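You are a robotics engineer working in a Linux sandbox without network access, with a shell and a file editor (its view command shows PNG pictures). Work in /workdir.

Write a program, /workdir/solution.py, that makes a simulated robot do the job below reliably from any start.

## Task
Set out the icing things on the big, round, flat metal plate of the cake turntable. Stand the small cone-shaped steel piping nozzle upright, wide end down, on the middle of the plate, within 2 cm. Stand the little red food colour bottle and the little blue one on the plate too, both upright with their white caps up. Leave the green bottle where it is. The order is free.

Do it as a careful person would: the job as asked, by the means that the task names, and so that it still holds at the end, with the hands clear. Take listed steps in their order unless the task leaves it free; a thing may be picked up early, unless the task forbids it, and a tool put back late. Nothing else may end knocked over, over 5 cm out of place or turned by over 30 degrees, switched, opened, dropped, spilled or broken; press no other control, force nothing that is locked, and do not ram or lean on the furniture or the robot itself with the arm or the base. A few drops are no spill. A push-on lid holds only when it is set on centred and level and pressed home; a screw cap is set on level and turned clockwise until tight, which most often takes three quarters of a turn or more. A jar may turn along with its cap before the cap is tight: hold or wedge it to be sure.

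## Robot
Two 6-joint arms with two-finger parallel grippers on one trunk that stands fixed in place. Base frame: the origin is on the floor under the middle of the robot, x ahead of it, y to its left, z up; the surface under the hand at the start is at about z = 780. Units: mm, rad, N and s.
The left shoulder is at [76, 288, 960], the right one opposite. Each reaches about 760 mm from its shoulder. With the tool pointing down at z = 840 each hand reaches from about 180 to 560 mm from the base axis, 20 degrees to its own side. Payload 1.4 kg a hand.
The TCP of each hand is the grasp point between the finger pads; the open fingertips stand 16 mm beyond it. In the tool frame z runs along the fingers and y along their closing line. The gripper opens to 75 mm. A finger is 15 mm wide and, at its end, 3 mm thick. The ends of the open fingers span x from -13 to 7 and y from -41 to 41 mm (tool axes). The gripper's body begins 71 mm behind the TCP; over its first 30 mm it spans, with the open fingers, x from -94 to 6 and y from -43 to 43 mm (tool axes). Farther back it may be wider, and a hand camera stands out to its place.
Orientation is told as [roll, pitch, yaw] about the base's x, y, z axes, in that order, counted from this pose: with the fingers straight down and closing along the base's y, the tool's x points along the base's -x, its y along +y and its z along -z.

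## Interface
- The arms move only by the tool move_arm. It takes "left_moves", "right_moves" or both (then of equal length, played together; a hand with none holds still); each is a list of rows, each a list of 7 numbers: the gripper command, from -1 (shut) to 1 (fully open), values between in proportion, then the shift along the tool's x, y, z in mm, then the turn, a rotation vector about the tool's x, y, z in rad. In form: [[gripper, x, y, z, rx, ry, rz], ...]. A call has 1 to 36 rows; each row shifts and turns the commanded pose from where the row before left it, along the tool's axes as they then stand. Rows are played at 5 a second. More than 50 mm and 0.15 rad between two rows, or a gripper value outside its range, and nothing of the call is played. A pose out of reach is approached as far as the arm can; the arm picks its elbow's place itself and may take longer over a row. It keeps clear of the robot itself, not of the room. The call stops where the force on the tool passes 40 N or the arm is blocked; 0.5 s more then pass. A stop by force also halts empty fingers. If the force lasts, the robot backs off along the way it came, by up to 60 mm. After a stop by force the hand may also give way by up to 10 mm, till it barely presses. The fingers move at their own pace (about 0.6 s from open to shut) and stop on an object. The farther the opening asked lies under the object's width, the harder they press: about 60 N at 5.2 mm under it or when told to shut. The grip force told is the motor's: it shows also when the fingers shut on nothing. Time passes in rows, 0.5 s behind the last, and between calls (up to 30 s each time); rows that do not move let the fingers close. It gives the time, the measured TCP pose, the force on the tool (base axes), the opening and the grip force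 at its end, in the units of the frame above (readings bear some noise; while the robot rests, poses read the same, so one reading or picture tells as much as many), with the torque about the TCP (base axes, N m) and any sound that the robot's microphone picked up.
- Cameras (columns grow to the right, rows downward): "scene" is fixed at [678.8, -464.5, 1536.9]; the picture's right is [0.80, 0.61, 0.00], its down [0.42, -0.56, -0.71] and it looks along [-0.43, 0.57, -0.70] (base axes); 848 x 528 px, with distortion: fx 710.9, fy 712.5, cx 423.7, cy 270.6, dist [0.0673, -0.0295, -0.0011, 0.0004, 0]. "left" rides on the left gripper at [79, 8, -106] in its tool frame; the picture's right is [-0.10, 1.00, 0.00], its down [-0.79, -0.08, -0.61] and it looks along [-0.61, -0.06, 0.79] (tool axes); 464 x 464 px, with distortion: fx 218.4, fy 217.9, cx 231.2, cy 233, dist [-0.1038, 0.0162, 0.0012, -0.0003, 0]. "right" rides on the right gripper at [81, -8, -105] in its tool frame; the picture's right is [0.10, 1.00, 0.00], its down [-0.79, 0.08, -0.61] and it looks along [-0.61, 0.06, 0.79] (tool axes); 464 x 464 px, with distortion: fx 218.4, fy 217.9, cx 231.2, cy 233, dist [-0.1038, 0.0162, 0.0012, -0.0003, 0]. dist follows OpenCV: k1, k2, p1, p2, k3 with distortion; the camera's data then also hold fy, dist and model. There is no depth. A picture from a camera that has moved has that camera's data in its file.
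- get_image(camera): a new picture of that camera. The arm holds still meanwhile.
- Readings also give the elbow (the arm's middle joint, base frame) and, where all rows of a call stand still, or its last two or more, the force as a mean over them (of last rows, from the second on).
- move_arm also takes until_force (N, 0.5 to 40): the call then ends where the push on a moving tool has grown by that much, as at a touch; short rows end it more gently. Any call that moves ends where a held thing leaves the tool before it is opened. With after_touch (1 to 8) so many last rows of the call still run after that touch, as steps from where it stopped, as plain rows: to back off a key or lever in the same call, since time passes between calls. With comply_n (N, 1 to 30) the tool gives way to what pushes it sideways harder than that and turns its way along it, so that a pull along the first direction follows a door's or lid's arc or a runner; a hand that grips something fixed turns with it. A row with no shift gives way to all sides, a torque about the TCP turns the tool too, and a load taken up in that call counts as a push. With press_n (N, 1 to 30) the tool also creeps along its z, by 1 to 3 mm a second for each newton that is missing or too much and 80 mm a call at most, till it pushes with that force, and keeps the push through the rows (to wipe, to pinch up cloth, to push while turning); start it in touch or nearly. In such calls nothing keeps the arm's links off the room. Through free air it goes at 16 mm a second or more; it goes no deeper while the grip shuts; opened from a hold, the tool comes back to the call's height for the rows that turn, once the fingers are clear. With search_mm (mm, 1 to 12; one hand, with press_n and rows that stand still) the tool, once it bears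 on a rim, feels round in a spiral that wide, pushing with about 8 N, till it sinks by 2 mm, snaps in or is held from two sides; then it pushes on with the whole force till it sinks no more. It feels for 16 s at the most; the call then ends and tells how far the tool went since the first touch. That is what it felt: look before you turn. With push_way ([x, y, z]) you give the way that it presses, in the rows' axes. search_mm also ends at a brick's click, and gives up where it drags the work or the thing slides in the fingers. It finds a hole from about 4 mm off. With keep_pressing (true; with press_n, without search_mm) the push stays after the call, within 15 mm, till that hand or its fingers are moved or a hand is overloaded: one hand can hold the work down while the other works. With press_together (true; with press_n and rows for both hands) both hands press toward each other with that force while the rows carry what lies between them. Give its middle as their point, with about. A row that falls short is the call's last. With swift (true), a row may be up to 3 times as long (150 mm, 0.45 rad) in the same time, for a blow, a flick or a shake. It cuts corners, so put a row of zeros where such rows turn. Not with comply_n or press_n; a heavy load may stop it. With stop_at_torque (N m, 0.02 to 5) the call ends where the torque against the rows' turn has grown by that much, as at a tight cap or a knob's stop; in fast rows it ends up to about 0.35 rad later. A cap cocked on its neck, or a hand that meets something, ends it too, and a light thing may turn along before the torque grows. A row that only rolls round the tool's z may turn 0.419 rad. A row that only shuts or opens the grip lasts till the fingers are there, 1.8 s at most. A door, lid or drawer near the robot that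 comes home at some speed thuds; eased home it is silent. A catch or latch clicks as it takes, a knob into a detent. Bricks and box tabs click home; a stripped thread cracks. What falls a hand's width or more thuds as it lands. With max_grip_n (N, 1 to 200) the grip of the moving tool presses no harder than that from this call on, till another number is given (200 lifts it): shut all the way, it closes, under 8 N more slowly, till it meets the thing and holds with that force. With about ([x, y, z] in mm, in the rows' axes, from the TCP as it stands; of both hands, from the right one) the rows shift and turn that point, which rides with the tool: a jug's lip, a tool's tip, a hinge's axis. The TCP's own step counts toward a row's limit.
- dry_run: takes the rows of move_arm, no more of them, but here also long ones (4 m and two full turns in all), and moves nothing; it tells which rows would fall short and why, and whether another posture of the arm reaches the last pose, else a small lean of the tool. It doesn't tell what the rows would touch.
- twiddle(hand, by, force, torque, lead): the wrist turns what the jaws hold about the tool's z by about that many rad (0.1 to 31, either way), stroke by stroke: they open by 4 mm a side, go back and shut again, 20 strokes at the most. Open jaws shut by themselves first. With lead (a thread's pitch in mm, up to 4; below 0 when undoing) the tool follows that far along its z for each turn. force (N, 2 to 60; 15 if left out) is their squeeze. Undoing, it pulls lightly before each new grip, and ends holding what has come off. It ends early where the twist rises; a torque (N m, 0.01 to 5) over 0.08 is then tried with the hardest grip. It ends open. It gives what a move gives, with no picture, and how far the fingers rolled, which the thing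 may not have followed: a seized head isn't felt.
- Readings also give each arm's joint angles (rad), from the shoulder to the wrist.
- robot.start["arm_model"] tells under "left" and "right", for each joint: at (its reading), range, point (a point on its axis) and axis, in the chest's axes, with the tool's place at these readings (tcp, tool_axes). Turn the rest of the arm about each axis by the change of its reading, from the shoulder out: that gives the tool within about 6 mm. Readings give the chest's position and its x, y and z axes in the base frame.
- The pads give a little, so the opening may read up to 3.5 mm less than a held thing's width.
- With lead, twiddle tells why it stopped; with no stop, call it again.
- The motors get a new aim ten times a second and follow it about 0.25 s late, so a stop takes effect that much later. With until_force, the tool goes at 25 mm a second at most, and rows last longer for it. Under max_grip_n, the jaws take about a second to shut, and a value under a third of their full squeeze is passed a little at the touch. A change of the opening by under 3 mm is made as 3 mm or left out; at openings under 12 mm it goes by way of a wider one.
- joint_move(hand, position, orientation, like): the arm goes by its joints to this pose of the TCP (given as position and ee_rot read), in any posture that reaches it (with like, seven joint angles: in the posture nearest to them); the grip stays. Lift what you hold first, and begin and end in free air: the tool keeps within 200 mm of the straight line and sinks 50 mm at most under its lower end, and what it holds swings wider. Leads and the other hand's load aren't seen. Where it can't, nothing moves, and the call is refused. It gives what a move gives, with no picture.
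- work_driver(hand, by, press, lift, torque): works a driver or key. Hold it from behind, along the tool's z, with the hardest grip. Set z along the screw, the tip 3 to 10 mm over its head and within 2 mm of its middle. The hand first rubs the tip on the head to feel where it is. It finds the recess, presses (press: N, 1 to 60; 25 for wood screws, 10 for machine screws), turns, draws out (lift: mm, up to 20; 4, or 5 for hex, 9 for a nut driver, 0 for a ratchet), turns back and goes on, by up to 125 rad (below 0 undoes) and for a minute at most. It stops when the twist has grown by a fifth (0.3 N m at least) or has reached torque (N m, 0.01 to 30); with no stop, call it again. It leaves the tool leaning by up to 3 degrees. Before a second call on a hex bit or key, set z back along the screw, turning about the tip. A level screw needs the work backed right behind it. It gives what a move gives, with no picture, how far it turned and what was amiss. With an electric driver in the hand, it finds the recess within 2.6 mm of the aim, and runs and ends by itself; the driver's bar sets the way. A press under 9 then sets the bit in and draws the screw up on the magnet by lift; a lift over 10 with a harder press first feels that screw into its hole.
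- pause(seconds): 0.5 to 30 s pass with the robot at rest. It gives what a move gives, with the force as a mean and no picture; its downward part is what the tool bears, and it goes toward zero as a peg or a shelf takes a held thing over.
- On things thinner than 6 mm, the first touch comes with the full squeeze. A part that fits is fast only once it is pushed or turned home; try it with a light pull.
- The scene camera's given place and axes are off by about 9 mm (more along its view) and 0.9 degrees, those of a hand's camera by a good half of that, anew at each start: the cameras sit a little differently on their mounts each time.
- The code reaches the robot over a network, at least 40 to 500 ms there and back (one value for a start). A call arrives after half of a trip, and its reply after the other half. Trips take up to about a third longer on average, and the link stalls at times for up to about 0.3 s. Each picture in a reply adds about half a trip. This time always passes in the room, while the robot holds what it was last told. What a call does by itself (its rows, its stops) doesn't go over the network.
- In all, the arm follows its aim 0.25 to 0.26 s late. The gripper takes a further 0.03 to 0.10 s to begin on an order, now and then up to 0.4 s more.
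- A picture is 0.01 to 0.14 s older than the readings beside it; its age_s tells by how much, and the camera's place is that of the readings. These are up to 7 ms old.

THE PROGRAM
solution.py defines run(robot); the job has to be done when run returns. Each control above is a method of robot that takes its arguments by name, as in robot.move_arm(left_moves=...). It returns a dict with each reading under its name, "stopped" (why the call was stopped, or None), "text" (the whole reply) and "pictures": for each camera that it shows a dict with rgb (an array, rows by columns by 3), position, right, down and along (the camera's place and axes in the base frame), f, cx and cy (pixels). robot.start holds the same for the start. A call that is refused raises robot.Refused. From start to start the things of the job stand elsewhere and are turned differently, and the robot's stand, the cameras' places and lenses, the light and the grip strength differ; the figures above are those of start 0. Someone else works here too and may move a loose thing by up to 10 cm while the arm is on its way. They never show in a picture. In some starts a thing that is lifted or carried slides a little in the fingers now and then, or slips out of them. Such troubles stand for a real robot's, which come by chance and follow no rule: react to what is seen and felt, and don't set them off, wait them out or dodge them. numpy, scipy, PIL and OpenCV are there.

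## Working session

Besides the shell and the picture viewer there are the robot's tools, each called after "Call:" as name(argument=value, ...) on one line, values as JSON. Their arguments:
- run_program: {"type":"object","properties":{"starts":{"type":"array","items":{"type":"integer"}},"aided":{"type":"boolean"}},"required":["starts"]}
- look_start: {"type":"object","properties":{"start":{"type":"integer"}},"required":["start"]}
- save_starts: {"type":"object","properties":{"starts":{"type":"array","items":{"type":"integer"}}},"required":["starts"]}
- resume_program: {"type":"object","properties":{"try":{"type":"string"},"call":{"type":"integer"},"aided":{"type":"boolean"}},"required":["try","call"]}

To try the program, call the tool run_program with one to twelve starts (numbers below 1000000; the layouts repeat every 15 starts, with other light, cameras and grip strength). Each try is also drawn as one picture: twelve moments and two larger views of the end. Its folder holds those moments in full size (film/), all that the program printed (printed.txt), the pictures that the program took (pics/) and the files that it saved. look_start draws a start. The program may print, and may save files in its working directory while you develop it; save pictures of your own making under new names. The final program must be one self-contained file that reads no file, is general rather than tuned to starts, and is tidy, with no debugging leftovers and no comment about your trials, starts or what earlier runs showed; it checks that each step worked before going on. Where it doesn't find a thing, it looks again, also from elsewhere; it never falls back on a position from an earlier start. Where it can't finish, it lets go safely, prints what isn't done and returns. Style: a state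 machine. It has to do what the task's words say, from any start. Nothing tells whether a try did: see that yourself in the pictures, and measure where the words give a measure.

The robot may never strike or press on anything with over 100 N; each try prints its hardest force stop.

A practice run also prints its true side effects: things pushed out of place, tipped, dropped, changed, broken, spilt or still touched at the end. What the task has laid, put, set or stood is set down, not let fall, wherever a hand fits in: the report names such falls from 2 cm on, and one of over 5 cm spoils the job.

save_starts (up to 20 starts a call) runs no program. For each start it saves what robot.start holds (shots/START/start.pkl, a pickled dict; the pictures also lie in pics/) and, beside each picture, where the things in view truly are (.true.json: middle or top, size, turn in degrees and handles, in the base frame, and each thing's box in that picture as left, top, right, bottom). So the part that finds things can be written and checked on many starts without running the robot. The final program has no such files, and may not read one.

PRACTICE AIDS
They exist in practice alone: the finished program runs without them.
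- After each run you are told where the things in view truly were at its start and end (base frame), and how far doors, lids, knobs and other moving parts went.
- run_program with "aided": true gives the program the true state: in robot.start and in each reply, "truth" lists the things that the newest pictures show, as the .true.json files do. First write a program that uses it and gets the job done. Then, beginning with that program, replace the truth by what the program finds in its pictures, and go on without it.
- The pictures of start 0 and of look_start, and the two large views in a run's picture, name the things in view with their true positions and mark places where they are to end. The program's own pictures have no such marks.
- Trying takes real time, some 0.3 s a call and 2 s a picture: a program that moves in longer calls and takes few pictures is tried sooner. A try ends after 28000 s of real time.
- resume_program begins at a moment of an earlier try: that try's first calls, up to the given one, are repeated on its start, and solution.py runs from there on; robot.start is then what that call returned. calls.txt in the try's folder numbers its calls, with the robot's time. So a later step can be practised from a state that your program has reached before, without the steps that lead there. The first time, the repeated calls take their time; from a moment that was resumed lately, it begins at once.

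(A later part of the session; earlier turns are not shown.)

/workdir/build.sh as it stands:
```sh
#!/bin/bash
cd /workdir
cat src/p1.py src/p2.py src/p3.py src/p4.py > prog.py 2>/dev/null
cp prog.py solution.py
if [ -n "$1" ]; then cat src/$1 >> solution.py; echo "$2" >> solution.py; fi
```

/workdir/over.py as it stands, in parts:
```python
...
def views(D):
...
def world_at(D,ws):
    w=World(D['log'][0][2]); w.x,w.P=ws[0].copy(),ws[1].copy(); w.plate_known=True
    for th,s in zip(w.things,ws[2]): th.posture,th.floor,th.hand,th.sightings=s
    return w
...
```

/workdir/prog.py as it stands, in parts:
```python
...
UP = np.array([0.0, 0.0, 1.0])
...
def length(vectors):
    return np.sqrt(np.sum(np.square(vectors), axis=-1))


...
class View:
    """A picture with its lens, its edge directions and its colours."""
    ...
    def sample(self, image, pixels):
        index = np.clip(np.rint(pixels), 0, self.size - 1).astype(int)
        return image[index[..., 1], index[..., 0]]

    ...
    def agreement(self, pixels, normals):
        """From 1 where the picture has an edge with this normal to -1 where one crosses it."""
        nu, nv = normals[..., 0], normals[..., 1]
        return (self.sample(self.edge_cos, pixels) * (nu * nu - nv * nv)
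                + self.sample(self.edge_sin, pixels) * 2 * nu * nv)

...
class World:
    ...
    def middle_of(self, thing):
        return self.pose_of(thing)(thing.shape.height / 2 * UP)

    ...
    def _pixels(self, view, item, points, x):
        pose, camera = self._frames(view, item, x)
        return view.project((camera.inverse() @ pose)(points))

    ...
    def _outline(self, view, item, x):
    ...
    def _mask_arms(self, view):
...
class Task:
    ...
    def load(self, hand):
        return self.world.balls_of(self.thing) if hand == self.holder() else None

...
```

```bash
cd /workdir && cat src/p4.py
```

```text
# ---------------------------------------------------------------- moving

GRIP_FORCE, PULL_FORCE = 20, 7


def lag_range(hand, q):
    """The least and the most by which friction holds each joint back behind its aim."""
    reach = length((tool_pose(hand, q).p - arm_base(hand))[:2])
    least = np.array([4, 0.026 * reach, 8, 7, 6, 6]) * 1e-3
    return least, 2.5 * least


class Blocked(Exception):
    """An arm didn't get where it was sent."""


class Arms:
    """Moves the arms to true poses, making up for the joints' errors and their lag."""

    def __init__(self, robot, world):
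        self.robot, self.world, self.reading = robot, world, robot.start
        self.aims = {hand: read_joints(robot.start, hand) for hand in SIDES}
        self.openings = dict.fromkeys(SIDES, FULL_GAP)
        self.last_moved = "left"

    def joints(self, hand):
        return self.world.joints(hand, self.reading)

    def tool(self, hand):
        return tool_pose(hand, self.joints(hand))

    def gap(self, hand):
        return self.reading[hand + "_finger_gap"]

    def look(self, camera):
        """Take a picture, and tell which things it showed."""
        picture = self.robot.get_image(camera=camera)["pictures"][camera]
        return self.world.update(View(camera, picture, self.reading))

    def _play(self, hand, aims, **options):
        """Aim the arm at these joint angles, one a row. Tells why it stopped, if it did."""
        fingers = 2 * self.openings[hand] / FULL_GAP - 1
        for first in range(0, len(aims), 36):
            part = aims[first:first + 36]
            poses = [tool_pose(hand, q) for q in [self.aims[hand], *part]]
            rows = [[fingers, *map(float, (b.p - a.p) @ a.R), *map(float, a.turn_to(b))]
                    for a, b in zip(poses, poses[1:])]
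            self.reading = self.robot.move_arm(**{hand + "_moves": rows}, **options)
            self.last_moved = hand
            stopped = self.reading["stopped"] or next(
                (key for key in self.reading if "out of reach" in key), None)
            if stopped:
                self.aims[hand] = read_joints(self.reading, hand)
                return stopped
            self.aims[hand] = part[-1]
        return None

    def _run(self, hand, path):
        """Run through true joint angles, each aimed as far ahead as friction holds it back."""
        aims, last = [self.aims[hand]], read_joints(self.reading, hand)
        lead = aims[0] - last
        for q in path - self.world.joint_errors(hand):
            way = np.sign(q - last) * (np.abs(q - last) > 0.002)
            lead = np.where(way, way * np.clip(way * lead, *lag_range(hand, q)), lead)
            last = np.where(way, q, last)
            aims += between(hand, aims[-1], q + lead, 45, 0.14)
        return self._play(hand, aims[1:])

    def set_fingers(self, hand, opening, force=GRIP_FORCE):
        self.openings[hand] = opening
        self._play(hand, [self.aims[hand]] * 2, max_grip_n=force)

    def relax(self, hand):
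        """Aim the arm at where it is, so that it presses on nothing."""
        self._play(hand, between(hand, self.aims[hand], read_joints(self.reading, hand), 45, 0.14))

    def follow(self, hand, vias):
        """Go through these joint angles, in free air."""
        path = [self.joints(hand)]
        for q in vias:
            path += between(hand, path[-1], q, 30, 0.11)
        stopped = self._run(hand, np.array(path))
        if stopped or length(self.tool(hand).p - tool_pose(hand, path[-1]).p) > 25:
            raise Blocked(stopped or "the arm fell short")
        # Rows are relative, so the aim is only reckoned; it can't be far from a free arm.
        q = read_joints(self.reading, hand)
        _, most = lag_range(hand, q)
        self.aims[hand] = np.clip(self.aims[hand], q - 1.2 * most, q + 1.2 * most)

    def slide(self, hand, pose, step=8):
        """Go straight to a pose. Tells why the arm stopped, if it did."""
        path = [joint_angles(hand, p) for p in self.tool(hand).steps_to(pose, step, 0.06)]
        if any(q is None for q in path):
            raise Blocked("out of reach")
        return self._run(hand, np.array(path))

    def miss(self, hand, pose):
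        """How far the tool is from a pose; height counts half."""
        tool = self.tool(hand)
        return max(length((tool.p - pose.p) * (1, 1, 0.5)), 50 * length(tool.turn_to(pose)))

    def settle(self, hand, pose, tolerance):
        """Go straight to a pose, and correct until the tool is there."""
        for _ in range(6):
            if self.miss(hand, pose) < tolerance:
                return
            stopped = self.slide(hand, pose)
            if stopped:
                raise Blocked(stopped)
        if self.miss(hand, pose) > tolerance + 5:
            raise Blocked("the arm fell short")

    def touch_down(self, hand, pose):
        """Sink to a pose at which the tool is due to touch, and on till it sinks no more."""
        for depth in (2, 5, 5, 5):
            before = self.tool(hand).p[2]
            stopped = self.slide(hand, pose.shifted(-depth * UP), step=3)
            after = self.tool(hand).p[2]
            if stopped or after < pose.p[2] - 3 or (depth > 2 and after > before - 1):
                break
        self.relax(hand)


# ---------------------------------------------------------------- the job

MOST_STEPS = 300
MOST_MOVES = 12         # of one thing; after half of them, the other things go first
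MOST_SETBACKS = 8       # within one move
MOST_SEARCHES = 14      # looks in a row for things that aren't found


class State(Enum):
    SURVEY = auto()     # look until it is known where the things are
    CHOOSE = auto()     # pick the next thing, and plan its move
    APPROACH = auto()   # bring the hand over it
    DESCEND = auto()    # bring the open hand before it
    ALIGN = auto()      # get it between the fingers, by sight
    GRASP = auto()
    CARRY = auto()
    SET_DOWN = auto()
    RELEASE = auto()
    PULL = auto()       # draw a lying thing to where it can be stood up
    CHECK = auto()      # look over the finished work
    RECOVER = auto()    # after a slip, a miss or a stop
    LET_GO = auto()     # lay down what can't be brought to any place
    FINISH = auto()
    DONE = auto()


class Task:
    """Each state is a method of the same name that returns the next state."""

    def __init__(self, robot):
        self.robot, self.world = robot, World(robot.start)
        self.arms, self.planner = Arms(robot, self.world), Planner(self.world)
        self.wanted = [self.world.nozzle, self.world.red, self.world.blue]
        self.thing = self.grip = self.way = None    # the move in hand; way is a Place or a Pull
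        self.felt_gap = 0
        self.moves, self.setbacks = dict.fromkeys(self.wanted, 0), 0
        self.viewpoints = []                        # tool poses looked from since the last move
        self.checked = False

    def run(self):
        for camera in ("scene", *SIDES):
            self.world.update(View(camera, self.robot.start["pictures"][camera], self.robot.start))
        state, steps = State.SURVEY, 0
        while state is not State.DONE:
            steps += 1
            if steps > MOST_STEPS or self.setbacks > MOST_SETBACKS:
                state = State.LET_GO if self.holder() else State.FINISH
            try:
                state = getattr(self, state.name.lower())()
            except (Blocked, self.robot.Refused) as trouble:
                print(f"{state.name}: {trouble}")
                state = State.RECOVER

    # ---- helpers

    def in_place(self, thing):
        if thing.posture != "standing" or thing.floor != PLATE_Z or thing.dropped:
            return False
        off_centre = length(self.world.pose_of(thing).p - self.world.plate)
        if thing is self.world.nozzle:
            return off_centre < 12
        return off_centre < 106 and (off_centre > 55 or self.in_place(self.world.nozzle))

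    def holder(self):
        """The hand that is thought to hold the thing, if any."""
        return self.thing and self.thing.hand

    def load(self, hand):
        return self.world.balls_of(self.thing) if hand == self.holder() else None

    def still_held(self):
        """Feel whether the thing is there, and whether it has slid."""
        gap = self.arms.gap(self.grip.hand)
        if gap < 4:
            return False
        if gap < self.felt_gap - 1.5:
            print(f"the {self.thing.name} has slid in the fingers")
            self.world.feel(self.thing, gap)
            self.felt_gap = gap
        return True

    def taking_pose(self):
        return self.planner.taking_pose(self.thing, self.grip)

    def before_thing(self):
        return joint_angles(self.grip.hand, self.taking_pose().backed_off(STAND_OFF))

    def setting_pose(self):
        return self.planner.setting_pose(self.way, self.world.pose_of(self.thing))

    def route(self, hand, goal):
        gap = max(self.arms.gap(hand), self.arms.openings[hand])
        room = Room(self.world, hand)
        route = goal is not None and room.route(self.arms.joints(hand), goal, gap, self.load(hand))
        if not route:
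            raise Blocked("no clear way")
        return route

    def travel(self, hand, goal):
        across, down = self.route(hand, goal)
        self.arms.follow(hand, across + down)

    def park(self, hand):
        if length(self.arms.joints(hand) - parked(hand)) > 0.2:
            self.travel(hand, parked(hand))

    def inspect(self, target, thing):
        """Look at a point from a new place near by, and tell which things showed."""
        def dislike(option):
            cost, hand, q = option
            pose = tool_pose(hand, q)
            return (cost + 1.5 * (hand != self.arms.last_moved)
                    + 5 * sum(pose.distance(earlier) < 60 for earlier in self.viewpoints))

        for _, hand, q in sorted(self.planner.viewpoints(target, thing), key=dislike)[:6]:
            self.park(OTHER_HAND[hand])
            if Room(self.world, hand).route(self.arms.joints(hand), q, FULL_GAP):
                self.viewpoints.append(tool_pose(hand, q))
                self.travel(hand, q)
                return self.arms.look(hand)
        self.viewpoints.append(Pose(target))
        return self.arms.look("scene")

    def glance(self, *cameras):
        """Look at the thing till a camera has it in view. Tells whether one had."""
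        return any(self.thing in self.arms.look(camera) or not self.thing.sightings
                   for camera in cameras)

    def look_round_rim(self, hand):
        """Move the hand out from over the plate, and look at the thing from there."""
        room, q, gap = Room(self.world, hand), self.arms.joints(hand), self.arms.gap(hand)
        out = heading(azimuth(self.world.middle_of(self.thing) - self.world.plate))
        for distance, lift in itertools.product((100, 70, 40), (0, 40)):
            aside = room.moved(q, distance * out + lift * UP)
            if aside is not None and room.is_open(aside, gap) and room.route(q, aside, gap):
                self.travel(hand, aside)
                self.arms.look(hand)
                return

    def start_afresh(self, planned):
        """Shun the pose that was planned, and look until the thing is seen to stay put."""
        self.world.shunned.append(planned)
        for _ in range(4):
            if self.thing not in self.arms.look(self.grip.hand) or self.thing.sightings > 1:
                break
        return State.SURVEY

    def plan_holds(self, planned, limit):
        """Whether the thing is still about where it was, with room for the hand."""
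        if not self.thing.sightings or planned.distance(self.taking_pose()) > limit:
            return False
        room = Room(self.world, self.grip.hand)
        return room.cost(self.taking_pose(), self.grip.opening, least=0) < math.inf

    def withdraw(self, hand):
        """Open the fingers and draw them back the way they came in."""
        self.arms.set_fingers(hand, self.grip.opening)
        self.arms.settle(hand, self.arms.tool(hand).backed_off(STAND_OFF), 4)

    # ---- states

    def survey(self):
        world = self.world
        if not world.plate_known:
            for hand in SIDES:
                self.park(hand)
            for camera in ("scene", *SIDES):
                self.arms.look(camera)
            return State.SURVEY if world.plate_known else State.FINISH
        doubtful = [thing for thing in self.wanted if thing.sightings < 2]
        if not doubtful or len(self.viewpoints) >= MOST_SEARCHES:
            return State.CHOOSE
        thing = max(doubtful, key=lambda thing: thing.posture is not None)
        if thing.posture:
            sightings = thing.sightings
            if thing not in self.inspect(world.middle_of(thing), thing):
                thing.sightings = sightings
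                world.doubt(thing)
        else:
            thing.may_lie |= len(self.viewpoints) > MOST_SEARCHES / 2
            self.inspect(world.likeliest_spot(thing), thing)
        return State.SURVEY

    def choose(self):
        self.planner.note_table()
        for thing in sorted(self.wanted, key=lambda thing: self.moves[thing] >= MOST_MOVES / 2):
            if not thing.sightings or self.in_place(thing) or self.moves[thing] >= MOST_MOVES:
                continue
            grip, way = self.planner.best_move(thing)
            if not grip and thing.posture == "lying":
                grip, way = self.planner.best_pull(thing)
            if grip:
                self.thing, self.grip, self.way = thing, grip, way
                self.moves[thing] += 1
                self.setbacks, self.checked = 0, False
                return State.APPROACH
        return State.FINISH if self.checked else State.CHECK

    def approach(self):
        hand, planned = self.grip.hand, self.taking_pose()
        self.park(OTHER_HAND[hand])
        across, _ = self.route(hand, self.before_thing())
        self.arms.follow(hand, across)
        self.viewpoints = []
        if not self.glance(hand):
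            self.look_round_rim(hand)
        return State.DESCEND if self.plan_holds(planned, 15) else self.start_afresh(planned)

    def descend(self):
        hand, planned = self.grip.hand, self.taking_pose()
        self.arms.openings[hand] = self.grip.opening
        self.travel(hand, self.before_thing())
        self.arms.settle(hand, planned.backed_off(STAND_OFF), 3)
        self.glance(hand, "scene", OTHER_HAND[hand])
        return State.ALIGN if self.plan_holds(planned, 10) else self.start_afresh(planned)

    def align(self):
        hand, lying = self.grip.hand, self.thing.posture == "lying"
        hover = 6 * lying * UP      # fingertips that rub on the plate would turn it
        self.arms.settle(hand, self.taking_pose().shifted(hover).backed_off(20), 3)
        self.thing.may_lie = True
        for _ in range(4):
            planned = self.taking_pose()
            self.arms.settle(hand, planned.shifted(hover), 1.8)
            self.arms.relax(hand)
            self.arms.look(hand)
            if not self.plan_holds(planned, 10):
                self.arms.settle(hand, planned.backed_off(STAND_OFF), 4)
                return self.start_afresh(planned)
            if self.arms.miss(hand, self.taking_pose().shifted(hover)) < 3:
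                break
        if lying:
            self.arms.touch_down(hand, self.taking_pose().shifted(-OVER_FLOOR * UP))
        return State.PULL if isinstance(self.way, Pull) else State.GRASP

    def grasp(self):
        hand, thing = self.grip.hand, self.thing
        force = thing.shape.lying_force if thing.posture == "lying" else GRIP_FORCE
        self.arms.set_fingers(hand, 0, force)
        if not 0.5 * self.grip.width < self.arms.gap(hand) < self.grip.width + 5:
            raise Blocked(f"missed the {thing.name}")
        self.felt_gap = max(self.arms.gap(hand), self.grip.width - 2)
        lift = self.planner.first_lift(thing)
        self.world.hold(thing, hand, self.arms.tool(hand))
        self.arms.settle(hand, self.arms.tool(hand).shifted(lift * UP), min(3, lift / 3))
        return State.CARRY if self.still_held() else State.RECOVER

    def carry(self):
        hand, over = self.grip.hand, self.setting_pose().shifted(OVER_PLACE * UP)
        across, down = self.route(hand, joint_angles(hand, over))
        self.arms.follow(hand, across + down[:-2])
        if not self.still_held():
            return State.RECOVER
        self.arms.settle(hand, self.setting_pose().shifted(OVER_PLACE * UP), 4)
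        return State.SET_DOWN if self.still_held() else State.RECOVER

    def set_down(self):
        hand = self.grip.hand
        self.arms.look(hand)
        if Room(self.world, hand).cost(self.setting_pose(), self.grip.opening, least=0) == math.inf:
            raise Blocked(f"no room to stand the {self.thing.name} as it sits in the fingers")
        self.arms.settle(hand, self.setting_pose().shifted(10 * UP), 3)
        if not self.still_held():
            return State.RECOVER
        self.arms.touch_down(hand, self.setting_pose())
        return State.RELEASE if self.still_held() else State.RECOVER

    def release(self):
        hand, thing = self.grip.hand, self.thing
        pose = self.arms.tool(hand) @ self.world.pose_of(thing)
        self.world.put(thing, pose, PLATE_Z + self.way.offset[2])
        self.withdraw(hand)
        self.arms.look(hand)
        return State.SURVEY

    def pull(self):
        hand, thing, planned = self.grip.hand, self.thing, self.taking_pose()
        middle = self.world.middle_of(thing)
        poses = self.way.poses(planned.shifted(OVER_FLOOR * UP), middle)
        path = [joint_angles(hand, pose) for pose in poses]
        if any(q is None for q in path):
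            raise Blocked("out of reach")
        self.world.lose(thing, middle + self.way.shift / 2)
        self.arms.set_fingers(hand, 0, PULL_FORCE)
        self.arms.follow(hand, path)
        self.arms.touch_down(hand, poses[-1].shifted(-2 * OVER_FLOOR * UP))
        self.withdraw(hand)
        return self.start_afresh(planned)

    def check(self):
        """Have each thing seen once more, with the hand well away from it."""
        for thing in self.wanted:
            thing.sightings = min(thing.sightings, 1)
        self.checked, self.viewpoints = True, []
        self.inspect(self.world.plate + 20 * UP, self.world.nozzle)
        return State.SURVEY

    def recover(self):
        hand, thing = self.arms.last_moved, self.thing
        self.setbacks += 1
        if self.holder() and self.still_held():
            self.world.shunned += [self.arms.tool(hand), self.setting_pose()]
            grip = replace(self.grip, held=self.world.pose_of(thing))
            _, self.way = self.planner.best_place(thing, grip)
            return State.CARRY if self.way and self.setbacks < 4 else State.LET_GO
        if self.holder():
            print(f"the {thing.name} has slipped out of the fingers")
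            thing.dropped = True
            self.world.lose(thing, self.arms.tool(hand).p)
            self.arms.set_fingers(hand, self.grip.opening)
        else:
            self.world.shunned.append(self.arms.tool(hand))
            if self.grip and hand == self.grip.hand:
                self.give_way(hand)
        self.arms.look(hand)
        self.arms.look("scene")
        return State.SURVEY

    def give_way(self, hand):
        """Shun the grip that failed, draw the hand back, and take nothing for granted."""
        if self.thing.posture:
            self.world.shunned.append(self.taking_pose())
            self.thing.sightings, self.thing.may_lie = 0, True
        if self.setbacks < 3:
            self.withdraw(hand)

    def let_go(self):
        hand, thing = self.grip.hand, self.thing
        room, q = Room(self.world, hand), self.arms.joints(hand)
        while (lower := room.moved(q, -3 * UP)) is not None:
            if room.arm_clearances(lower, self.felt_gap, self.load(hand)).min() < -2:
                break
            q = lower
        with suppress(Blocked, self.robot.Refused):
            self.arms.follow(hand, [q])
        thing.dropped = True
        self.world.lose(thing, self.arms.tool(hand).p)
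        self.withdraw(hand)
        return State.SURVEY

    def finish(self):
        for hand in SIDES:
            with suppress(Blocked, self.robot.Refused):
                self.park(hand)
        for thing in self.wanted:
            if not self.in_place(thing):
                print(f"not done: the {thing.name} hasn't been stood in its place")
        return State.DONE


def run(robot):
    Task(robot).run()
```

```bash
cd /workdir && cat t_col.py; echo ------; cat t_col2.py; echo -----; cat t_init.py; echo ----; cat t_hole2.py; echo ---; cat lg.sh; cat over.py; cat replay.py
```

```text
import glob,pickle,sys
from prog import *
from over import world_at,views
np.set_printoptions(suppress=True, linewidth=200, precision=2)
rows=[]
for f in sorted(glob.glob('runs/01[489]*/log.pkl')+glob.glob('runs/02*/log.pkl')):
    D=pickle.load(open(f,'rb'))
    for i,name,pic,r,ws,truth in views(D)[:70]:
        w=world_at(D,ws); v=None
        T=[np.array(x['centre']) for x in truth or [] if x['name']=='food colour bottle' and x.get('tilt',0)<3]
        for k,th in enumerate(w.things[:3]):
            if th.posture!='standing' or not T or min(length(c-w.middle_of(th)) for c in T)>25: continue
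            if v is None: v=View(name,pic,r); w._mask_arms(v)
            o=w._outline(v,th,w.x)
            if o.share<.9 or v.agreement(o.pixels,o.normals).mean()<.6: continue
            pose,cam=w._frames(v,th,w.x); facing=heading(azimuth(pose.inverse()(cam.p)))
            L=np.log(v.rgb+8)
            def col(h,rad):
                c=v.sample(L,w._pixels(v,th,np.array(h)[:,None]*UP+rad*facing,w.x)); return np.c_[c[:,0]-c[:,1],c[:,2]-c[:,1],c.mean(1)]
            e=pose.inverse()(cam.p)-30*UP
            rows.append(dict(run=f.split('/')[1],i=i,cam=name,k=k,body=col((4,8,33,36,39,42),10),cap=col((56,60,64,68),0),like=w._likeness(v,th,w.x),dist=length(e),el=np.degrees(np.arcsin(e[2]/length(e))),med=np.median(L.reshape(-1,3),0)))
pickle.dump(rows,open('/tmp/col.pkl','wb'))
------
import pickle,numpy as np,collections
np.set_printoptions(suppress=True, linewidth=200, precision=2)
R=pickle.load(open('/tmp/col.pkl','rb'))
for k,n in enumerate(('red','blue','green')):
    S=[r for r in R if r['k']==k]; B=np.array([np.median(r['body'],0) for r in S]); C=np.array([np.median(r['cap'],0) for r in S]); like=np.array([r['like'] for r in S])
    print(n,len(S),'like<.7',(like<.7).sum())
    for nm,A in (('body',B),('cap',C),('rel',B-C)):
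        print('  ',nm,'warm',np.percentile(A[:,0],[0,1,5,50,95,99,100]),'cool',np.percentile(A[:,1],[0,1,5,50,95,99,100]),'c-w',np.percentile(A[:,1]-A[:,0],[0,1,5,50,95,99,100]))
    for r in [r for r in S if r['like']<.7][:14]: print('     ',r['run'],r['i'],r['cam'],'%.2f d%.0f el%.0f'%(r['like'],r['dist'],r['el']),np.median(r['body'],0),np.median(r['cap'],0),r['body'][:,0],r['body'][:,1])
-----
import sys,pickle,json,glob
from prog import *
np.set_printoptions(suppress=True,precision=0)
S=[(f's{s}',pickle.load(open(f'shots/{s}/start.pkl','rb')),sum((json.load(open(f)) if isinstance(json.load(open(f)),list) else json.load(open(f))['things'] for f in glob.glob(f'shots/{s}/pics/*.true.json')),[])) for s in range(20)]
for r in sorted(glob.glob('runs/01[04-9]_*/log.pkl')):
    st=pickle.load(open(r,'rb'))['log'][0][2]
    if st.get('truth') and st['clock']==0: S.append((r.split('/')[1],st,st['truth']))
for n,st,T in S:
    w=World(st)
    for c in ('scene',*SIDES): w.update(View(c,st['pictures'][c],st))
    o=[]
    for th in w.things:
        C=[np.array(x['centre']) for x in T if x['name']==('food colour bottle' if th.colour else 'piping nozzle')]
        e=min([length(c-w.middle_of(th)) for c in C],default=-1) if th.posture else 0
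        o.append(f"{th.name[:3]}{th.sightings if th.posture else '-'}"+(f'!{e:.0f}' if e>25 or e<0 else ''))
    print(n,*o,end=' | ')
----
import glob,pickle,sys,importlib.util
import prog
from prog import *
from over import world_at,views
np.set_printoptions(suppress=True, linewidth=200, precision=2)
new=prog.nozzle_outline
old=lambda eye: silhouette(NOZZLE.profiles[0],eye,36)
rows=[];bad=[]
for f in sorted(glob.glob('runs/01[489]*/log.pkl')):
    D=pickle.load(open(f,'rb'))
    for i,name,pic,r,ws,truth in views(D)[:40]:
        w=world_at(D,ws); n=w.nozzle
        if n.posture not in ('standing','held') or not truth: continue
        held=n.posture=='held'
        T=[x for x in truth if x['name']=='piping nozzle']; Pl=[x for x in truth if x['name']=='cake turntable plate']
        if not T or not Pl or (T[0].get('tilt',0)>3 and not held): continue
        if not held and length((w.middle_of(n)-w.plate-(np.array(T[0]['centre'])-Pl[0]['centre']))[:2])>6: continue
        if held and n.hand!=name: continue
        v=View(name,pic,r); w._mask_arms(v)
        for th in w.things:
            if th.posture=='held' and th is not n: w._mask_held(v,th)
        prog.nozzle_outline=new
        if w._outline(v,n,w.x).share<0.4: continue
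        P=w.P.copy(); P[n.slot,n.slot]+=np.diag([1,1,1e-4])
        fit=w._fit(v,n,w.x,P)
        pose,cam=w._frames(v,n,fit.x); eye=pose.inverse()(cam.p)-42.5*UP
        sh=w._outline(v,n,w.x).share
        prog.nozzle_outline=old; s0=w._fit(v,n,w.x,P).score
        rows.append((np.degrees(np.arccos(eye[2]/length(eye))),length(eye),s0,fit.score,held,w._distinctness(v,n,fit.x)))
        if fit.score<0.48 or rows[-1][-1]<0.6: print(f.split('/')[1],i,np.array(rows[-1]),round(sh,2))
R=np.array(rows)
for lo,hi in ((0,8),(8,14),(14,20),(20,30),(30,40),(40,50),(50,60),(60,90)):
  for h in (0,1):
    m=(R[:,0]>=lo)&(R[:,0]<hi)&(R[:,4]==h)
    if m.any(): print(lo,hi,h,m.sum(),'old',np.percentile(R[m,2],[0,20,50]),'new',np.percentile(R[m,3],[0,20,50]),'dist',np.percentile(R[m,5],[0,20,50]))
---
#!/bin/bash
# lg.sh RUN from to : condensed log between call numbers
python3 - "$@" <<'P'
import sys,re
run=sys.argv[1]; lo=int(sys.argv[2]) if len(sys.argv)>2 else 0; hi=int(sys.argv[3]) if len(sys.argv)>3 else 9999; mode=sys.argv[4] if len(sys.argv)>4 else ''
n=0; cur=''
for l in open(f'runs/{run}/dev.txt'):
    l=l.rstrip(); m=re.match(r'\s+#(\d+)',l)
    if m: n=int(m.group(1))
    if not lo<=n<=hi or (l.strip().startswith('miss') and 'm' not in mode): continue
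    if l.startswith('  plan'): cur=l.split()[1][:3]
    if l.startswith(('SURVEY','CHOOSE','APPROACH','DESCEND')): continue
    if 's' in mode and m and not re.search(r'STOP|reach|heard|max_grip',l): continue
    if 'LOOK' in l:
        parts=l.split('|'); l=re.sub(r'\d\.\ds |plate\[[^]]*\]','',parts[0])+'|'.join(p for p in parts[1:] if p.strip().startswith(cur) or 'a' in mode)
    l=re.sub(r'np.float64|array|\{.max_grip_n.: \d+\}|offset=|shift=',"",l); l=re.sub(r'(\d\.\d\d)\d+',r'\1',l); l=re.sub(r' +',' ',l)
    if not m and not l.startswith(' '): l=l.split()[0]
    print((f'[{n}]' if 's' in mode and not m else '')+l[:190],end='\n' if m or len(l)>12 else ' ')
P
import sys,pickle,cv2
from prog import *
def load(run):
    D=pickle.load(open(f'runs/{run}/log.pkl','rb')); return D
def views(D):
    L=D['log']; out=[]; k=0
    for i,(tag,ws,_) in D['worlds']:
        if i==0: name=('scene','left','right')[k]; k+=1; pic=L[0][2]['pictures'][name]; r=L[0][2]
        else:
            name=L[i][1]['camera']; pic=L[i][2]['pictures'][name]
            r=[l[2] for l in L[:i] if l[0]!='get_image' and 'left_position' in l[2]][-1]
        out.append((i,name,pic,r,ws,L[i][2].get('truth')))
    return out
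def world_at(D,ws):
    w=World(D['log'][0][2]); w.x,w.P=ws[0].copy(),ws[1].copy(); w.plate_known=True
    for th,s in zip(w.things,ws[2]): th.posture,th.floor,th.hand,th.sightings=s
    return w
def draw(w,v,pic,scale,crop=None,gamma=.75):
    im=np.uint8(255*(np.asarray(pic['rgb'])[...,::-1]/255.)**gamma); x0,y0,x1,y1=crop or (0,0,*v.size)
    im=cv2.resize(im[y0:y1,x0:x1],None,fx=scale,fy=scale,interpolation=cv2.INTER_CUBIC)
    w._mask_arms(v)
    for it in [TURNTABLE]+([FINGERS] if v.hand else [])+[t for t in w.things if t.posture and (t.posture!='held' or t.hand==v.hand)]:
        for u in w._outline(v,it,w.x).pixels:
            cv2.circle(im,tuple(int(a) for a in np.round((u-[x0,y0]+.5)*scale-.5)),1,(0,255,0) if it is not FINGERS else (255,255,0),-1)
    return im[::-1,::-1].copy() if v.hand else im
if __name__=='__main__':
    D=load(sys.argv[1]); want=[int(a) for a in sys.argv[2].split(',')]; scale=float(sys.argv[3]); cols=int(sys.argv[4]); crop=tuple(map(int,sys.argv[5].split(','))) if len(sys.argv)>5 else None
    ims=[]
    for i,name,pic,r,ws,_ in views(D):
        if i in want:
            im=draw(world_at(D,ws),View(name,pic,r),pic,scale,crop); cv2.putText(im,f'#{i}',(3,14),0,.5,(0,0,255),1); ims.append(im)
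    h=max(i.shape[0] for i in ims);w=max(i.shape[1] for i in ims); S=np.zeros(((len(ims)+cols-1)//cols*h,cols*w,3),np.uint8)
    for k,i in enumerate(ims): S[k//cols*h:k//cols*h+i.shape[0],k%cols*w:k%cols*w+i.shape[1]]=i
    cv2.imwrite('v/o.png',S)
import sys,pickle,time
from prog import *
np.set_printoptions(suppress=True,linewidth=200,precision=1)
def events(run):
    """yields ('view',i,name,pic,reading,truth) / ('hold',hand,reading) / ('put',hand,reading)"""
    D=pickle.load(open(f'runs/{run}/log.pkl','rb'))
    if isinstance(D,list):
        st=D[0][2]
        for n in ('scene','left','right'): yield 'view',0,n,st['pictures'][n],st,st.get('truth')
        for i,(n,pic,r) in enumerate(D[1:]): yield 'view',i+1,n,pic,r,None
        return
    L=D['log']; r=st=L[0][2]; shut={'left':False,'right':False}
    for n in ('scene','left','right'): yield 'view',0,n,st['pictures'][n],st,st.get('truth')
    for i,(n,k,rep) in enumerate(L):
        if n=='get_image': yield 'view',i,k['camera'],rep['pictures'][k['camera']],r,rep.get('truth')
        elif n=='move_arm':
            h='left' if 'left_moves' in k else 'right'; g=k[h+'_moves'][-1][0]
            if g==-1 and not shut[h]: shut[h]=True; yield 'hold',i,h,rep
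            elif g>-1 and shut[h]: shut[h]=False; yield 'put',i,h,r
            r=rep
        elif i and 'left_position' in rep: r=rep
def replay(run,on_view,stop_at_hold=False):
    w=None
    for e in events(run):
        if e[0]=='view':
            _,i,name,pic,r,truth=e
            w=w or World(r); on_view(w,i,View(name,pic,r),pic,truth)
        else:
            if stop_at_hold: break
            _,i,h,r=e; tool=tool_pose(h,read_joints(r,h)+w.joint_errors(h))
            if e[0]=='hold':
                th=min(w.resting(),key=lambda t:length(w.pose_of(t).p-tool.p))
                if r[h+'_finger_gap']>5: w.hold(th,h,tool)
            else:
                for th in w.things:
                    if th.hand==h:
                        P=tool@w.pose_of(th); w.put(th,P,PLATE_Z if P.p[2]>850 else TABLE_Z)
    return w
```

```bash
cd /workdir && ./build.sh && cat > t_col3.py <<'E'
import glob,pickle,sys
from prog import *
from over import world_at,views
np.set_printoptions(suppress=True, linewidth=200, precision=2)
rows=[]
for f in sorted(glob.glob('runs/01[489]*/log.pkl')+glob.glob('runs/02*/log.pkl')):
    D=pickle.load(open(f,'rb'))
    for i,name,pic,r,ws,truth in views(D)[:50]:
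        w=world_at(D,ws); th=w.nozzle
        T=[np.array(x['centre']) for x in truth or [] if x['name']=='piping nozzle']
        if th.posture not in('standing','lying','held') or not T: continue
        if th.posture=='held':
            if th.hand!=name: continue
        elif min(length(c-w.middle_of(th)) for c in T)>25: continue
        v=View(name,pic,r); w._mask_arms(v)
        o=w._outline(v,th,w.x)
        if o.share<.6 or v.agreement(o.pixels,o.normals).mean()<.45: continue
        L=np.log(v.rgb+8)
        c=v.sample(L,w._pixels(v,th,np.array((6,12,18,24))[:,None]*UP,w.x))
        rows.append(dict(run=f.split('/')[1],i=i,cam=name,post=th.posture,t=np.c_[c[:,0]-c[:,1],c[:,2]-c[:,1],c.mean(1)]))
pickle.dump(rows,open('/tmp/col3.pkl','wb'))
T=np.array([r['t'] for r in rows]); warm,cool=T[...,0],T[...,1]
print(len(rows),'warm',np.percentile(warm,[0,1,5,50,95,99,100]),'cool',np.percentile(cool,[0,1,5,50,95,99,100]),'c-w',np.percentile(cool-warm,[0,1,5,50,95,99,100]))
for nm,m in (('old',(warm<0)&(cool>-.25)&(cool-warm>.1)),('new',(warm<0)&(cool>-.3)&(cool-warm>-.15))):
    s=m.mean(1); print(nm,[(s>=x).sum() for x in (.25,.5,.75,1)],[(r['run'],r['i'],r['post']) for r,a in zip(rows,s) if a>=.25][:12])
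E
time python3 t_col3.py; python3 t_col2.py | cut -c1-220
```

```text
617 warm [-0.03  0.    0.04  0.25  0.36  0.46  0.56] cool [-0.93 -0.69 -0.65 -0.42 -0.02  0.04  0.07] c-w [-1.34 -1.04 -0.97 -0.67 -0.06  0.03  0.1 ]
old [np.int64(0), np.int64(0), np.int64(0), np.int64(0)] []
new [np.int64(7), np.int64(4), np.int64(3), np.int64(3)] [('018_start33', 58, 'standing'), ('018_start33', 70, 'standing'), ('018_start33', 77, 'standing'), ('020_start45', 74, 'standing'), ('021_start50', 104, 'standing'), ('021_start50', 106, 'standing'), ('021_start50', 117, 'standing')]
red 493 like<.7 0
   body warm [0.75 1.01 1.06 1.22 1.39 1.44 1.5 ] cool [-0.84 -0.79 -0.73 -0.57 -0.21 -0.1   0.03] c-w [-2.29 -2.14 -2.08 -1.8  -1.32 -1.13 -0.72]
   cap warm [0.01 0.03 0.07 0.16 0.2  0.23 0.27] cool [-0.48 -0.46 -0.43 -0.33 -0.09 -0.04 -0.02] c-w [-0.75 -0.67 -0.62 -0.48 -0.16 -0.08 -0.03]
   rel warm [0.71 0.87 0.94 1.08 1.21 1.29 1.39] cool [-0.45 -0.4  -0.37 -0.25 -0.06  0.01  0.09] c-w [-1.74 -1.6  -1.54 -1.32 -1.05 -0.9  -0.65]
blue 416 like<.7 13
   body warm [-0.43 -0.35 -0.3  -0.2  -0.13 -0.1  -0.06] cool [-0.11 -0.09 -0.06  0.08  0.27  0.31  0.37] c-w [-0.05  0.02  0.09  0.29  0.56  0.64  0.79]
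   cap warm [0.01 0.03 0.09 0.16 0.25 0.29 0.31] cool [-0.56 -0.48 -0.43 -0.28 -0.12 -0.09 -0.03] c-w [-0.88 -0.76 -0.66 -0.45 -0.22 -0.16 -0.04]
   rel warm [-0.6  -0.5  -0.44 -0.36 -0.32 -0.29 -0.28] cool [0.23 0.26 0.3  0.36 0.51 0.63 0.71] c-w [0.52 0.58 0.62 0.72 0.92 1.13 1.32]
      018_start31 73 right 0.53 d174 el22 [-0.06 -0.09  4.33] [ 0.28 -0.5   4.7 ] [-0.09  0.13 -0.05 -0.06 -0.05 -0.16] [ 0.03 -0.21 -0.09 -0.09 -0.11 -0.01]
      018_start31 76 right 0.53 d134 el13 [-0.06 -0.11  4.18] [ 0.28 -0.49  4.38] [-0.2   0.06 -0.08 -0.04 -0.05 -0.16] [ 0.11 -0.11 -0.11 -0.11 -0.14 -0.06]
      019_start40 49 left 0.00 d432 el21 [-0.1  -0.09  4.54] [ 0.19 -0.4   5.19] [ 0.06 -0.07 -0.1  -0.11 -0.13 -0.15] [-0.16 -0.11 -0.09 -0.08 -0.09 -0.06]
      019_start40 56 left 0.27 d459 el22 [-0.1  -0.08  4.56] [ 0.2  -0.39  5.19] [ 0.21 -0.02 -0.1  -0.11 -0.13 -0.16] [-0.44 -0.12 -0.09 -0.08 -0.08 -0.05]
      020_start44 52 left 0.53 d344 el52 [-0.14 -0.08  4.29] [ 0.18 -0.39  4.96] [ 0.13  0.2  -0.13 -0.16 -0.21 -0.23] [-0.31 -0.45 -0.09 -0.06 -0.01  0.06]
      020_start44 79 left 0.53 d350 el48 [-0.12 -0.08  4.46] [ 0.17 -0.34  5.21] [ 0.11  0.21 -0.12 -0.12 -0.18 -0.22] [-0.31 -0.42 -0.08 -0.08  0.01  0.03]
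      020_start47 59 left 0.53 d186 el21 [-0.14 -0.05  4.18] [ 0.21 -0.4   4.69] [-0.13  0.17 -0.11 -0.14 -0.16 -0.18] [-0.05 -0.34 -0.09 -0.06 -0.04  0.01]
      020_start47 63 left 0.53 d149 el14 [-0.16 -0.09  4.14] [ 0.25 -0.48  4.14] [-0.16  0.08 -0.02 -0.16 -0.19 -0.17] [-0.04 -0.26 -0.16 -0.09 -0.09 -0.06]
      021_start58 79 right 0.27 d173 el11 [-0.11 -0.11  3.77] [ 0.26 -0.47  4.28] [-0.03  0.11 -0.13 -0.09 -0.12 -0.23] [-0.07 -0.28 -0.1  -0.15 -0.12  0.02]
      021_start58 97 right 0.27 d174 el11 [-0.13 -0.08  3.91] [ 0.22 -0.37  4.5 ] [-0.05  0.08 -0.16 -0.12 -0.14 -0.18] [-0.04 -0.25 -0.1  -0.08 -0.07 -0.01]
      021_start58 104 right 0.53 d201 el29 [-0.1  -0.03  4.01] [ 0.24 -0.37  4.64] [-0.07  0.2  -0.11 -0.1  -0.12 -0.24] [-0.03 -0.31 -0.04 -0.02 -0.01  0.09]
      021_start58 121 right 0.53 d196 el28 [-0.07 -0.04  4.02] [ 0.23 -0.34  4.65] [-0.01  0.14 -0.05 -0.09 -0.09 -0.19] [-0.06 -0.28 -0.06 -0.01  0.02  0.08]
      021_start58 123 right 0.53 d196 el28 [-0.1  -0.02  4.04] [ 0.22 -0.34  4.71] [-0.04  0.16 -0.09 -0.11 -0.13 -0.23] [-0.1  -0.25 -0.03 -0.02  0.    0.08]
green 241 like<.7 0
   body warm [-0.28 -0.27 -0.26 -0.19 -0.13 -0.11 -0.09] cool [-1.1  -1.04 -1.01 -0.87 -0.76 -0.73 -0.72] c-w [-0.95 -0.9  -0.86 -0.68 -0.51 -0.46 -0.45]
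   cap warm [0.04 0.08 0.09 0.15 0.21 0.23 0.25] cool [-0.51 -0.41 -0.38 -0.26 -0.15 -0.13 -0.12] c-w [-0.7  -0.63 -0.56 -0.4  -0.24 -0.21 -0.18]
   rel warm [-0.39 -0.38 -0.37 -0.35 -0.32 -0.3  -0.26] cool [-0.72 -0.7  -0.66 -0.62 -0.55 -0.52 -0.49] c-w [-0.42 -0.38 -0.34 -0.27 -0.2  -0.15 -0.1 ]
real	0m26.756s
user	0m26.297s
sys	0m0.523s
```

```bash
cd /workdir && ./lg.sh 021_start44 56 92; sed -n 150,160p runs/021_start44/dev.txt | cut -c1-200; grep -n "^class Pull" -A22 src/p3.py; grep -n "def best_pull" -A48 src/p3.py
```

```text
 #56 LOOK left [0.76] err[-2.7 0.6] pip+6 he [ 13.2 19. -115.1] err[ 1.4 -2.9 8. ] tilt2
 #57 t120 l rows1 g-1.00 pos[423.8 104.4 907.2] F[-0.2 -1.4 2.2] gap20.5 gf6.7 T[433. 104. 896.] 1
 #58 t121 l rows4 g-1.00 pos[428.6 102.1 905.9] F[-0.4 -0.8 3.5] gap20.5 gf6.2 T[439. 102. 895.] 0
 #59 t123 l rows5 g-1.00 pos[428.3 99.9 905.4] F[-1.5 2.3 4.2] gap20.5 gf6.4 T[440. 101. 895.] 0
 #60 t123 l rows1 g-1.00 pos[429.3 99.6 906.9] F[-1.2 1.9 0.2] gap20.5 gf6.2 T[440. 101. 896.] 0
RELEASE  #61 t125 l rows2 g0.33 pos[429.5 99.4 907.4] F[-0.2 0.5 1.3] gap49.6 gf0.0
 #62 t126 l rows6 g0.33 pos[392.1 117. 923.1] F[ 5.3 -2.6 -2.7] gap49.6 gf0.1
 #63 LOOK left [0.75, 0.71] err[-3.1 0.5] pip+2 st [444.4 98.4 0. ] err[ 4.4 -2.6 0.2] tilt0
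 plan red bottle standing left h28 op56 pitch -0.00 spin 240 -> Place(([-68., 0., 0.]), yaw=(0.0))
 #64 t136 l rows26 g0.33 pos[286.9 -6.7 969.1] F[-4.5 7.1 -3.2] gap49.6 gf0.0
 #65 LOOK left [0.97, 0.59, 0.9] err[-3.2 0.5] red+9 st [283. 3.4 0. ] err[-4. -0.6 0. ] tilt0 
 #66 t139 l rows7 g0.49 pos[283.8 -10.6 861. ] F[ 1.1 -0.3 2.2] gap55.7 gf0.0
 #67 LOOK left [0.91, 0.63] err[-3.2 0.4] red+10 st [283. 3.2 0. ] err[-4. -0.8 0. ] tilt0
ALIGN  #68 t141 l rows3 g0.49 pos[284.5 -12.1 837.5] F[-0.4 -1. 2.1] gap55.7 gf0.1
 #69 t142 l rows3 g0.49 pos[284.6 -11.3 816.3] F[-0.8 0.8 1.6] gap55.7 gf0.1
 #70 t143 l rows1 g0.49 pos[284.3 -11.4 816.6] F[-1.1 1.4 0. ] gap55.7 gf0.1
 #71 LOOK left [0.79, 0.79] err[-3.2 0.4] red+11 st [283.1 3.2 0. ] err[-3.9 -0.8 0. ] tilt0
GRASP  #72 t146 l rows2 g-1.00 pos[284.5 -11.4 816.6] F[-1.5 2. 0.5] gap24.9 gf19.2
 #73 t147 l rows2 g-1.00 pos[283.8 -9.3 827.5] F[-0.8 0. -3.5] gap24.9 gf19.1 T[285. 6. 827.] 1
CARRY  #74 t150 l rows12 g-1.00 pos[303.3 16.9 927.2] F[-2.4 4. -1.8] gap24.9 gf18.5 T[303. 28. 929.] 1
 #75 t151 l rows2 g-0.10 pos[306.6 23.2 929.9] F[-0.3 -0.9 -3.2] gap33.8 gf0.0 ['heardthud, thud'] T[537. -91. 817.] 0
 #76 t154 l rows2 g-1.00 pos[307.6 23.9 931.7] F[-0.3 -1.6 -1.1] gap0.0 gf31.5 ['heardthud'] T[537. -91. 817.] 0
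 DEV DROP RECOVER  PRINT the red bottle has slipped out of the fingers
 #77 t155 l rows2 g0.49 pos[307.7 23.9 931.8] F[ 0. 0. -1.8] gap56.0 gf0.0
 #78 LOOK left [0.89, 0.88, 0.85, 0.84] err[-3.1 0.3] red-0 None 
 #79 LOOK scene [0.94, 0.72, 0.79, 0.83] err[-3.1 0.3] red-0 None 
 #80 t158 l rows10 g0.49 pos[283.2 72.9 946.1] F[ 4.2 -5.5 2.1] gap56.0 gf0.0
 #81 LOOK left [0.85, 0.9] err[-3. 0.3] red-0 None 
 #82 t162 l rows12 g0.49 pos[276.6 1.9 921.4] F[0.1 1.7 0.4] gap56.0 gf0.1
 #83 LOOK left [0.83, 0.52] err[-3. 0.3] red+1 ly [ 214. -180.3 104.7] err?
 #84 t167 l rows16 g0.49 pos[175.5 -61.3 924.8] F[ 1.5 -2.5 0.8] gap56.0 gf0.1
 #85 LOOK left [0.92, 0.53, 0.84, 0.72] err[-3. 0.3] red+2 ly [ 213.6 -179.4 104.6] err? 
 plan red bottle lying right h10 op56.0 pitch -0.60 spin 0 -> Pull(([45., 0., 0.]), turn=(-0.52))
 #86 t181 l rows25 g0.49 pos[ 294.4 402.1 1020.5] F[ 1.6 -0.1 -0.1] gap56.0 gf0.2
 #87 t187 r rows24 g0.33 pos[ 231.7 -195.4 894.6] F[-1.2 0.5 1.8] gap49.6 gf0.0
 #88 LOOK right [0.89] err[-2.7 0.9] red-0 ly [ 214.2 -179. 104.7]
 #89 LOOK right [0.88, 0.96] err[-2.6 1.3] red-0 None 
 #90 t192 r rows16 g0.33 pos[ 230.5 -195.5 941.9] F[-0.9 0.3 -2.1] gap49.6 gf0.1
 #91 LOOK right [0.92, 0.76] err[-2.6 1.2] red-0 None 
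 #92 t195 r rows6 g0.33 pos[ 300.9 -231.5 944.4] F[-3.2 -0.1 -1.1] gap49.6 gf0.2
CARRY red bottle
  #74 t150 l rows12 g-1.00  pos[303.3  16.9 927.2] F[-2.4  4.  -1.8] gap24.9 gf18.5    T[303.  28. 929.] 1
       miss [ 0.4 -0.8 -1.7] lag [-3.  1. -2.  5. -2. 12.]
  #75 t151 l rows2 g-0.10  pos[306.6  23.2 929.9] F[-0.3 -0.9 -3.2] gap33.8 gf0.0   ['heardthud, thud'] T[537. -91. 817.] 0
       miss [-0.1  0.6 -1. ] lag [ -5. -15.  -6.   4.   0.   6.]
  #76 t154 l rows2 g-1.00 {'max_grip_n': 20} pos[307.6  23.9 931.7] F[-0.3 -1.6 -1.1] gap0.0 gf31.5   ['heardthud'] T[537. -91. 817.] 0
  DEV DROP
RECOVER red bottle
  PRINT the red bottle has slipped out of the fingers
  #77 t155 l rows2 g0.49 {'max_grip_n': 20} pos[307.7  23.9 931.8] F[ 0.   0.  -1.8] gap56.0 gf0.0    
  #78 LOOK left 0.1s [0.89, 0.88, 0.85, 0.84] plate[434.9 100.3] err[-3.1  0.3] | red-0 None  | blu+9 st [535.5 -92.    0. ] err[-1.5 -1.   0. ] tilt0 | gre+6 st [ 617.2 -141.4    0. ] err[-0.8 -1.4  
196:class Pull:
197-    """Of a lying thing along its floor: first the shift, then the turn about its middle."""
198-    shift: np.ndarray
199-    turn: float
200-
201-    def poses(self, start, middle):
202-        """The tool's poses on the way."""
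203-        shifted = start.shifted(self.shift)
204-        pivot = Pose(middle + self.shift)
205-        turns = np.linspace(0, self.turn, 2 + int(abs(self.turn) / 0.15))[1:]
206-        return start.steps_to(shifted, 15, 1) + [
207-            pivot @ Pose((0, 0, 0), rot_z(turn)) @ pivot.inverse() @ shifted for turn in turns]
208-
209-
210-def lying_hold(shape, height, yaw, pitch):
211-    """A lying thing's pose in the axes of a tool that has come down on it at this height."""
212-    axes = tool_axes(yaw, pitch)
213-    corners = TIP_CORNERS @ axes.T
214-    place = (height, 0, OVER_FLOOR) - np.r_[corners.mean(axis=0)[:2], corners[:, 2].min()]
215-    return Pose(place, axes).inverse() @ shape.lying_pose(np.zeros(3), 0)
216-
217-
218-class Planner:
346:    def best_pull(self, thing):
347-        """The grip and the pull that bring a lying thing to where it can be stood up."""
348-        middle, (centres, radii) = self.world.middle_of(thing), self.world.balls_of(thing)
349-        options = [(taking + pulling, grip, pull) for (taking, grip), (pulling, pull)
350-                   in itertools.product(self._straddles(thing)[:24], self._pulls(thing))]
351-        for _, grip, pull in sorted(options, key=lambda option: option[0]):
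352-            room, start = Room(self.world, grip.hand, without=thing), self.taking_pose(thing, grip)
353-            load = start.inverse()(centres)
354-            least = np.minimum(room.clearances(centres, radii)[2:] - 1, 10)
355-            poses = pull.poses(start, middle)
356-            if (room.way_in_cost(poses[-1], grip.opening) < 20
357-                    and all(room.cost(pose, 30) < math.inf
358-                            and np.all(room.clearances(pose(load), radii)[2:] > least)
359-                            for pose in poses)
360-                    and self._can_come_up(thing, grip)):
361-                return grip, pull
362-        return None, None
363-
364-    def _straddles(self, thing):
365-        """Grips that get a lying thing between the fingers, also askew, the best first."""
366-        options = []
367-        for hand in SIDES:
368-            room, emptied = Room(self.world, hand), Room(self.world, hand, without=thing)
369-            for share, yaw, pitch, opening in grid((0.2, 0.35, 0.5, 0.65, 0.85), YAWS[::2],
370-                                                   (-0.6, -0.45, -0.2, 0.1, 0.4, 0.6, 0.8),
371-                                                   (40, 56, 75)):
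372-                held = lying_hold(thing.shape, share * thing.shape.height, yaw, pitch)
373-                grip = Grip(hand, held, 0, opening)
374-                pose = self.taking_pose(thing, grip)
375-                cost = room.way_in_cost(pose, opening)
376-                if cost < math.inf and emptied.cost(pose, 15) < math.inf:
377-                    cost += 5 * abs(math.sin(yaw)) + 3 * abs(share - 0.4)
378-                    options.append((cost + 2 * self._unseen(thing, pose), grip))
379-        return sorted(options, key=lambda option: option[0])
380-
381-    def _pulls(self, thing):
382-        """Pulls into the open, with the cost of standing the thing up after each, best first."""
383-        rooms = {hand: Room(self.world, hand, without=thing) for hand in SIDES}
384-        settings = [(self.best_place(thing, grip)[0], grip) for _, grip, _, _ in self._holds(thing)]
385-        middle, options = self.world.middle_of(thing), []
386-        for shift in PULL_SHIFTS:
387-            off_centre = length((middle + shift - self.world.plate)[:2])
388-            if (off_centre > 70 if thing.floor == PLATE_Z else off_centre < 175
389-                    or middle[0] + shift[0] < min(middle[0], self.table_from)):
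390-                continue
391-            for turn in np.arange(-6, 7) * np.pi / 6:
392-                pull = Pull(shift, turn)
393-                pose = pull.poses(self.world.pose_of(thing), middle)[-1]
394-                cost = min((setting + rooms[grip.hand].way_in_cost(grip.tool_at(pose), grip.opening)
```

```bash
cd /workdir && python3 over.py 021_start44 83,85,88,89 1 4 && python3 - <<'E'
import pickle,numpy as np
D=pickle.load(open('runs/021_start44/log.pkl','rb'))
for i in range(74,93):
    n,k,r=D['log'][i]
    print(i,n,r.get('clock'),[ (np.round(x['centre']).tolist(),x.get('tilt')) for x in r.get('truth') or [] if 'bottle' in x['name'] and 'food' in x['name']], [k for k in r if 'heard' in k and r[k]], r.get('heard'))
E
```

```text
74 move_arm 150.2 [([303.0, 28.0, 929.0], 1), ([537.0, -91.0, 817.0], 0), ([618.0, -140.0, 817.0], 0)] [] None
75 move_arm 151.4 [([157.0, 50.0, 128.0], 148), ([537.0, -91.0, 817.0], 0), ([618.0, -140.0, 817.0], 0)] ['heard'] thud, thud
76 move_arm 153.6 [([208.0, 58.0, 59.0], 90), ([537.0, -91.0, 817.0], 0), ([618.0, -140.0, 817.0], 0)] ['heard'] thud
77 move_arm 154.9 [([208.0, 58.0, 59.0], 90), ([537.0, -91.0, 817.0], 0), ([618.0, -140.0, 817.0], 0)] [] None
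78 get_image None [([537.0, -91.0, 817.0], 0), ([618.0, -140.0, 817.0], 0)] [] None
79 get_image None [([537.0, -91.0, 817.0], 0), ([618.0, -140.0, 817.0], 0)] [] None
80 move_arm 158.2 [([537.0, -91.0, 817.0], 0), ([618.0, -140.0, 817.0], 0)] [] None
81 get_image None [([208.0, 58.0, 59.0], 90), ([537.0, -91.0, 817.0], 0), ([618.0, -140.0, 817.0], 0)] [] None
82 move_arm 161.8 [([208.0, 58.0, 59.0], 90), ([537.0, -91.0, 817.0], 0), ([618.0, -140.0, 817.0], 0)] [] None
83 get_image None [([537.0, -91.0, 817.0], 0), ([618.0, -140.0, 817.0], 0)] [] None
84 move_arm 166.7 [([537.0, -91.0, 817.0], 0)] [] None
85 get_image None [([537.0, -91.0, 817.0], 0)] [] None
86 move_arm 181.2 [([537.0, -91.0, 817.0], 0)] [] None
87 move_arm 186.7 [([537.0, -91.0, 817.0], 0), ([618.0, -140.0, 817.0], 0)] [] None
88 get_image None [([208.0, 58.0, 59.0], 90), ([537.0, -91.0, 817.0], 0), ([618.0, -140.0, 817.0], 0)] [] None
89 get_image None [([208.0, 58.0, 59.0], 90), ([537.0, -91.0, 817.0], 0), ([618.0, -140.0, 817.0], 0)] [] None
90 move_arm 192.4 [([208.0, 58.0, 59.0], 90), ([537.0, -91.0, 817.0], 0), ([618.0, -140.0, 817.0], 0)] [] None
91 get_image None [([537.0, -91.0, 817.0], 0), ([618.0, -140.0, 817.0], 0)] [] None
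92 move_arm 194.6 [([537.0, -91.0, 817.0], 0), ([618.0, -140.0, 817.0], 0)] [] None
```

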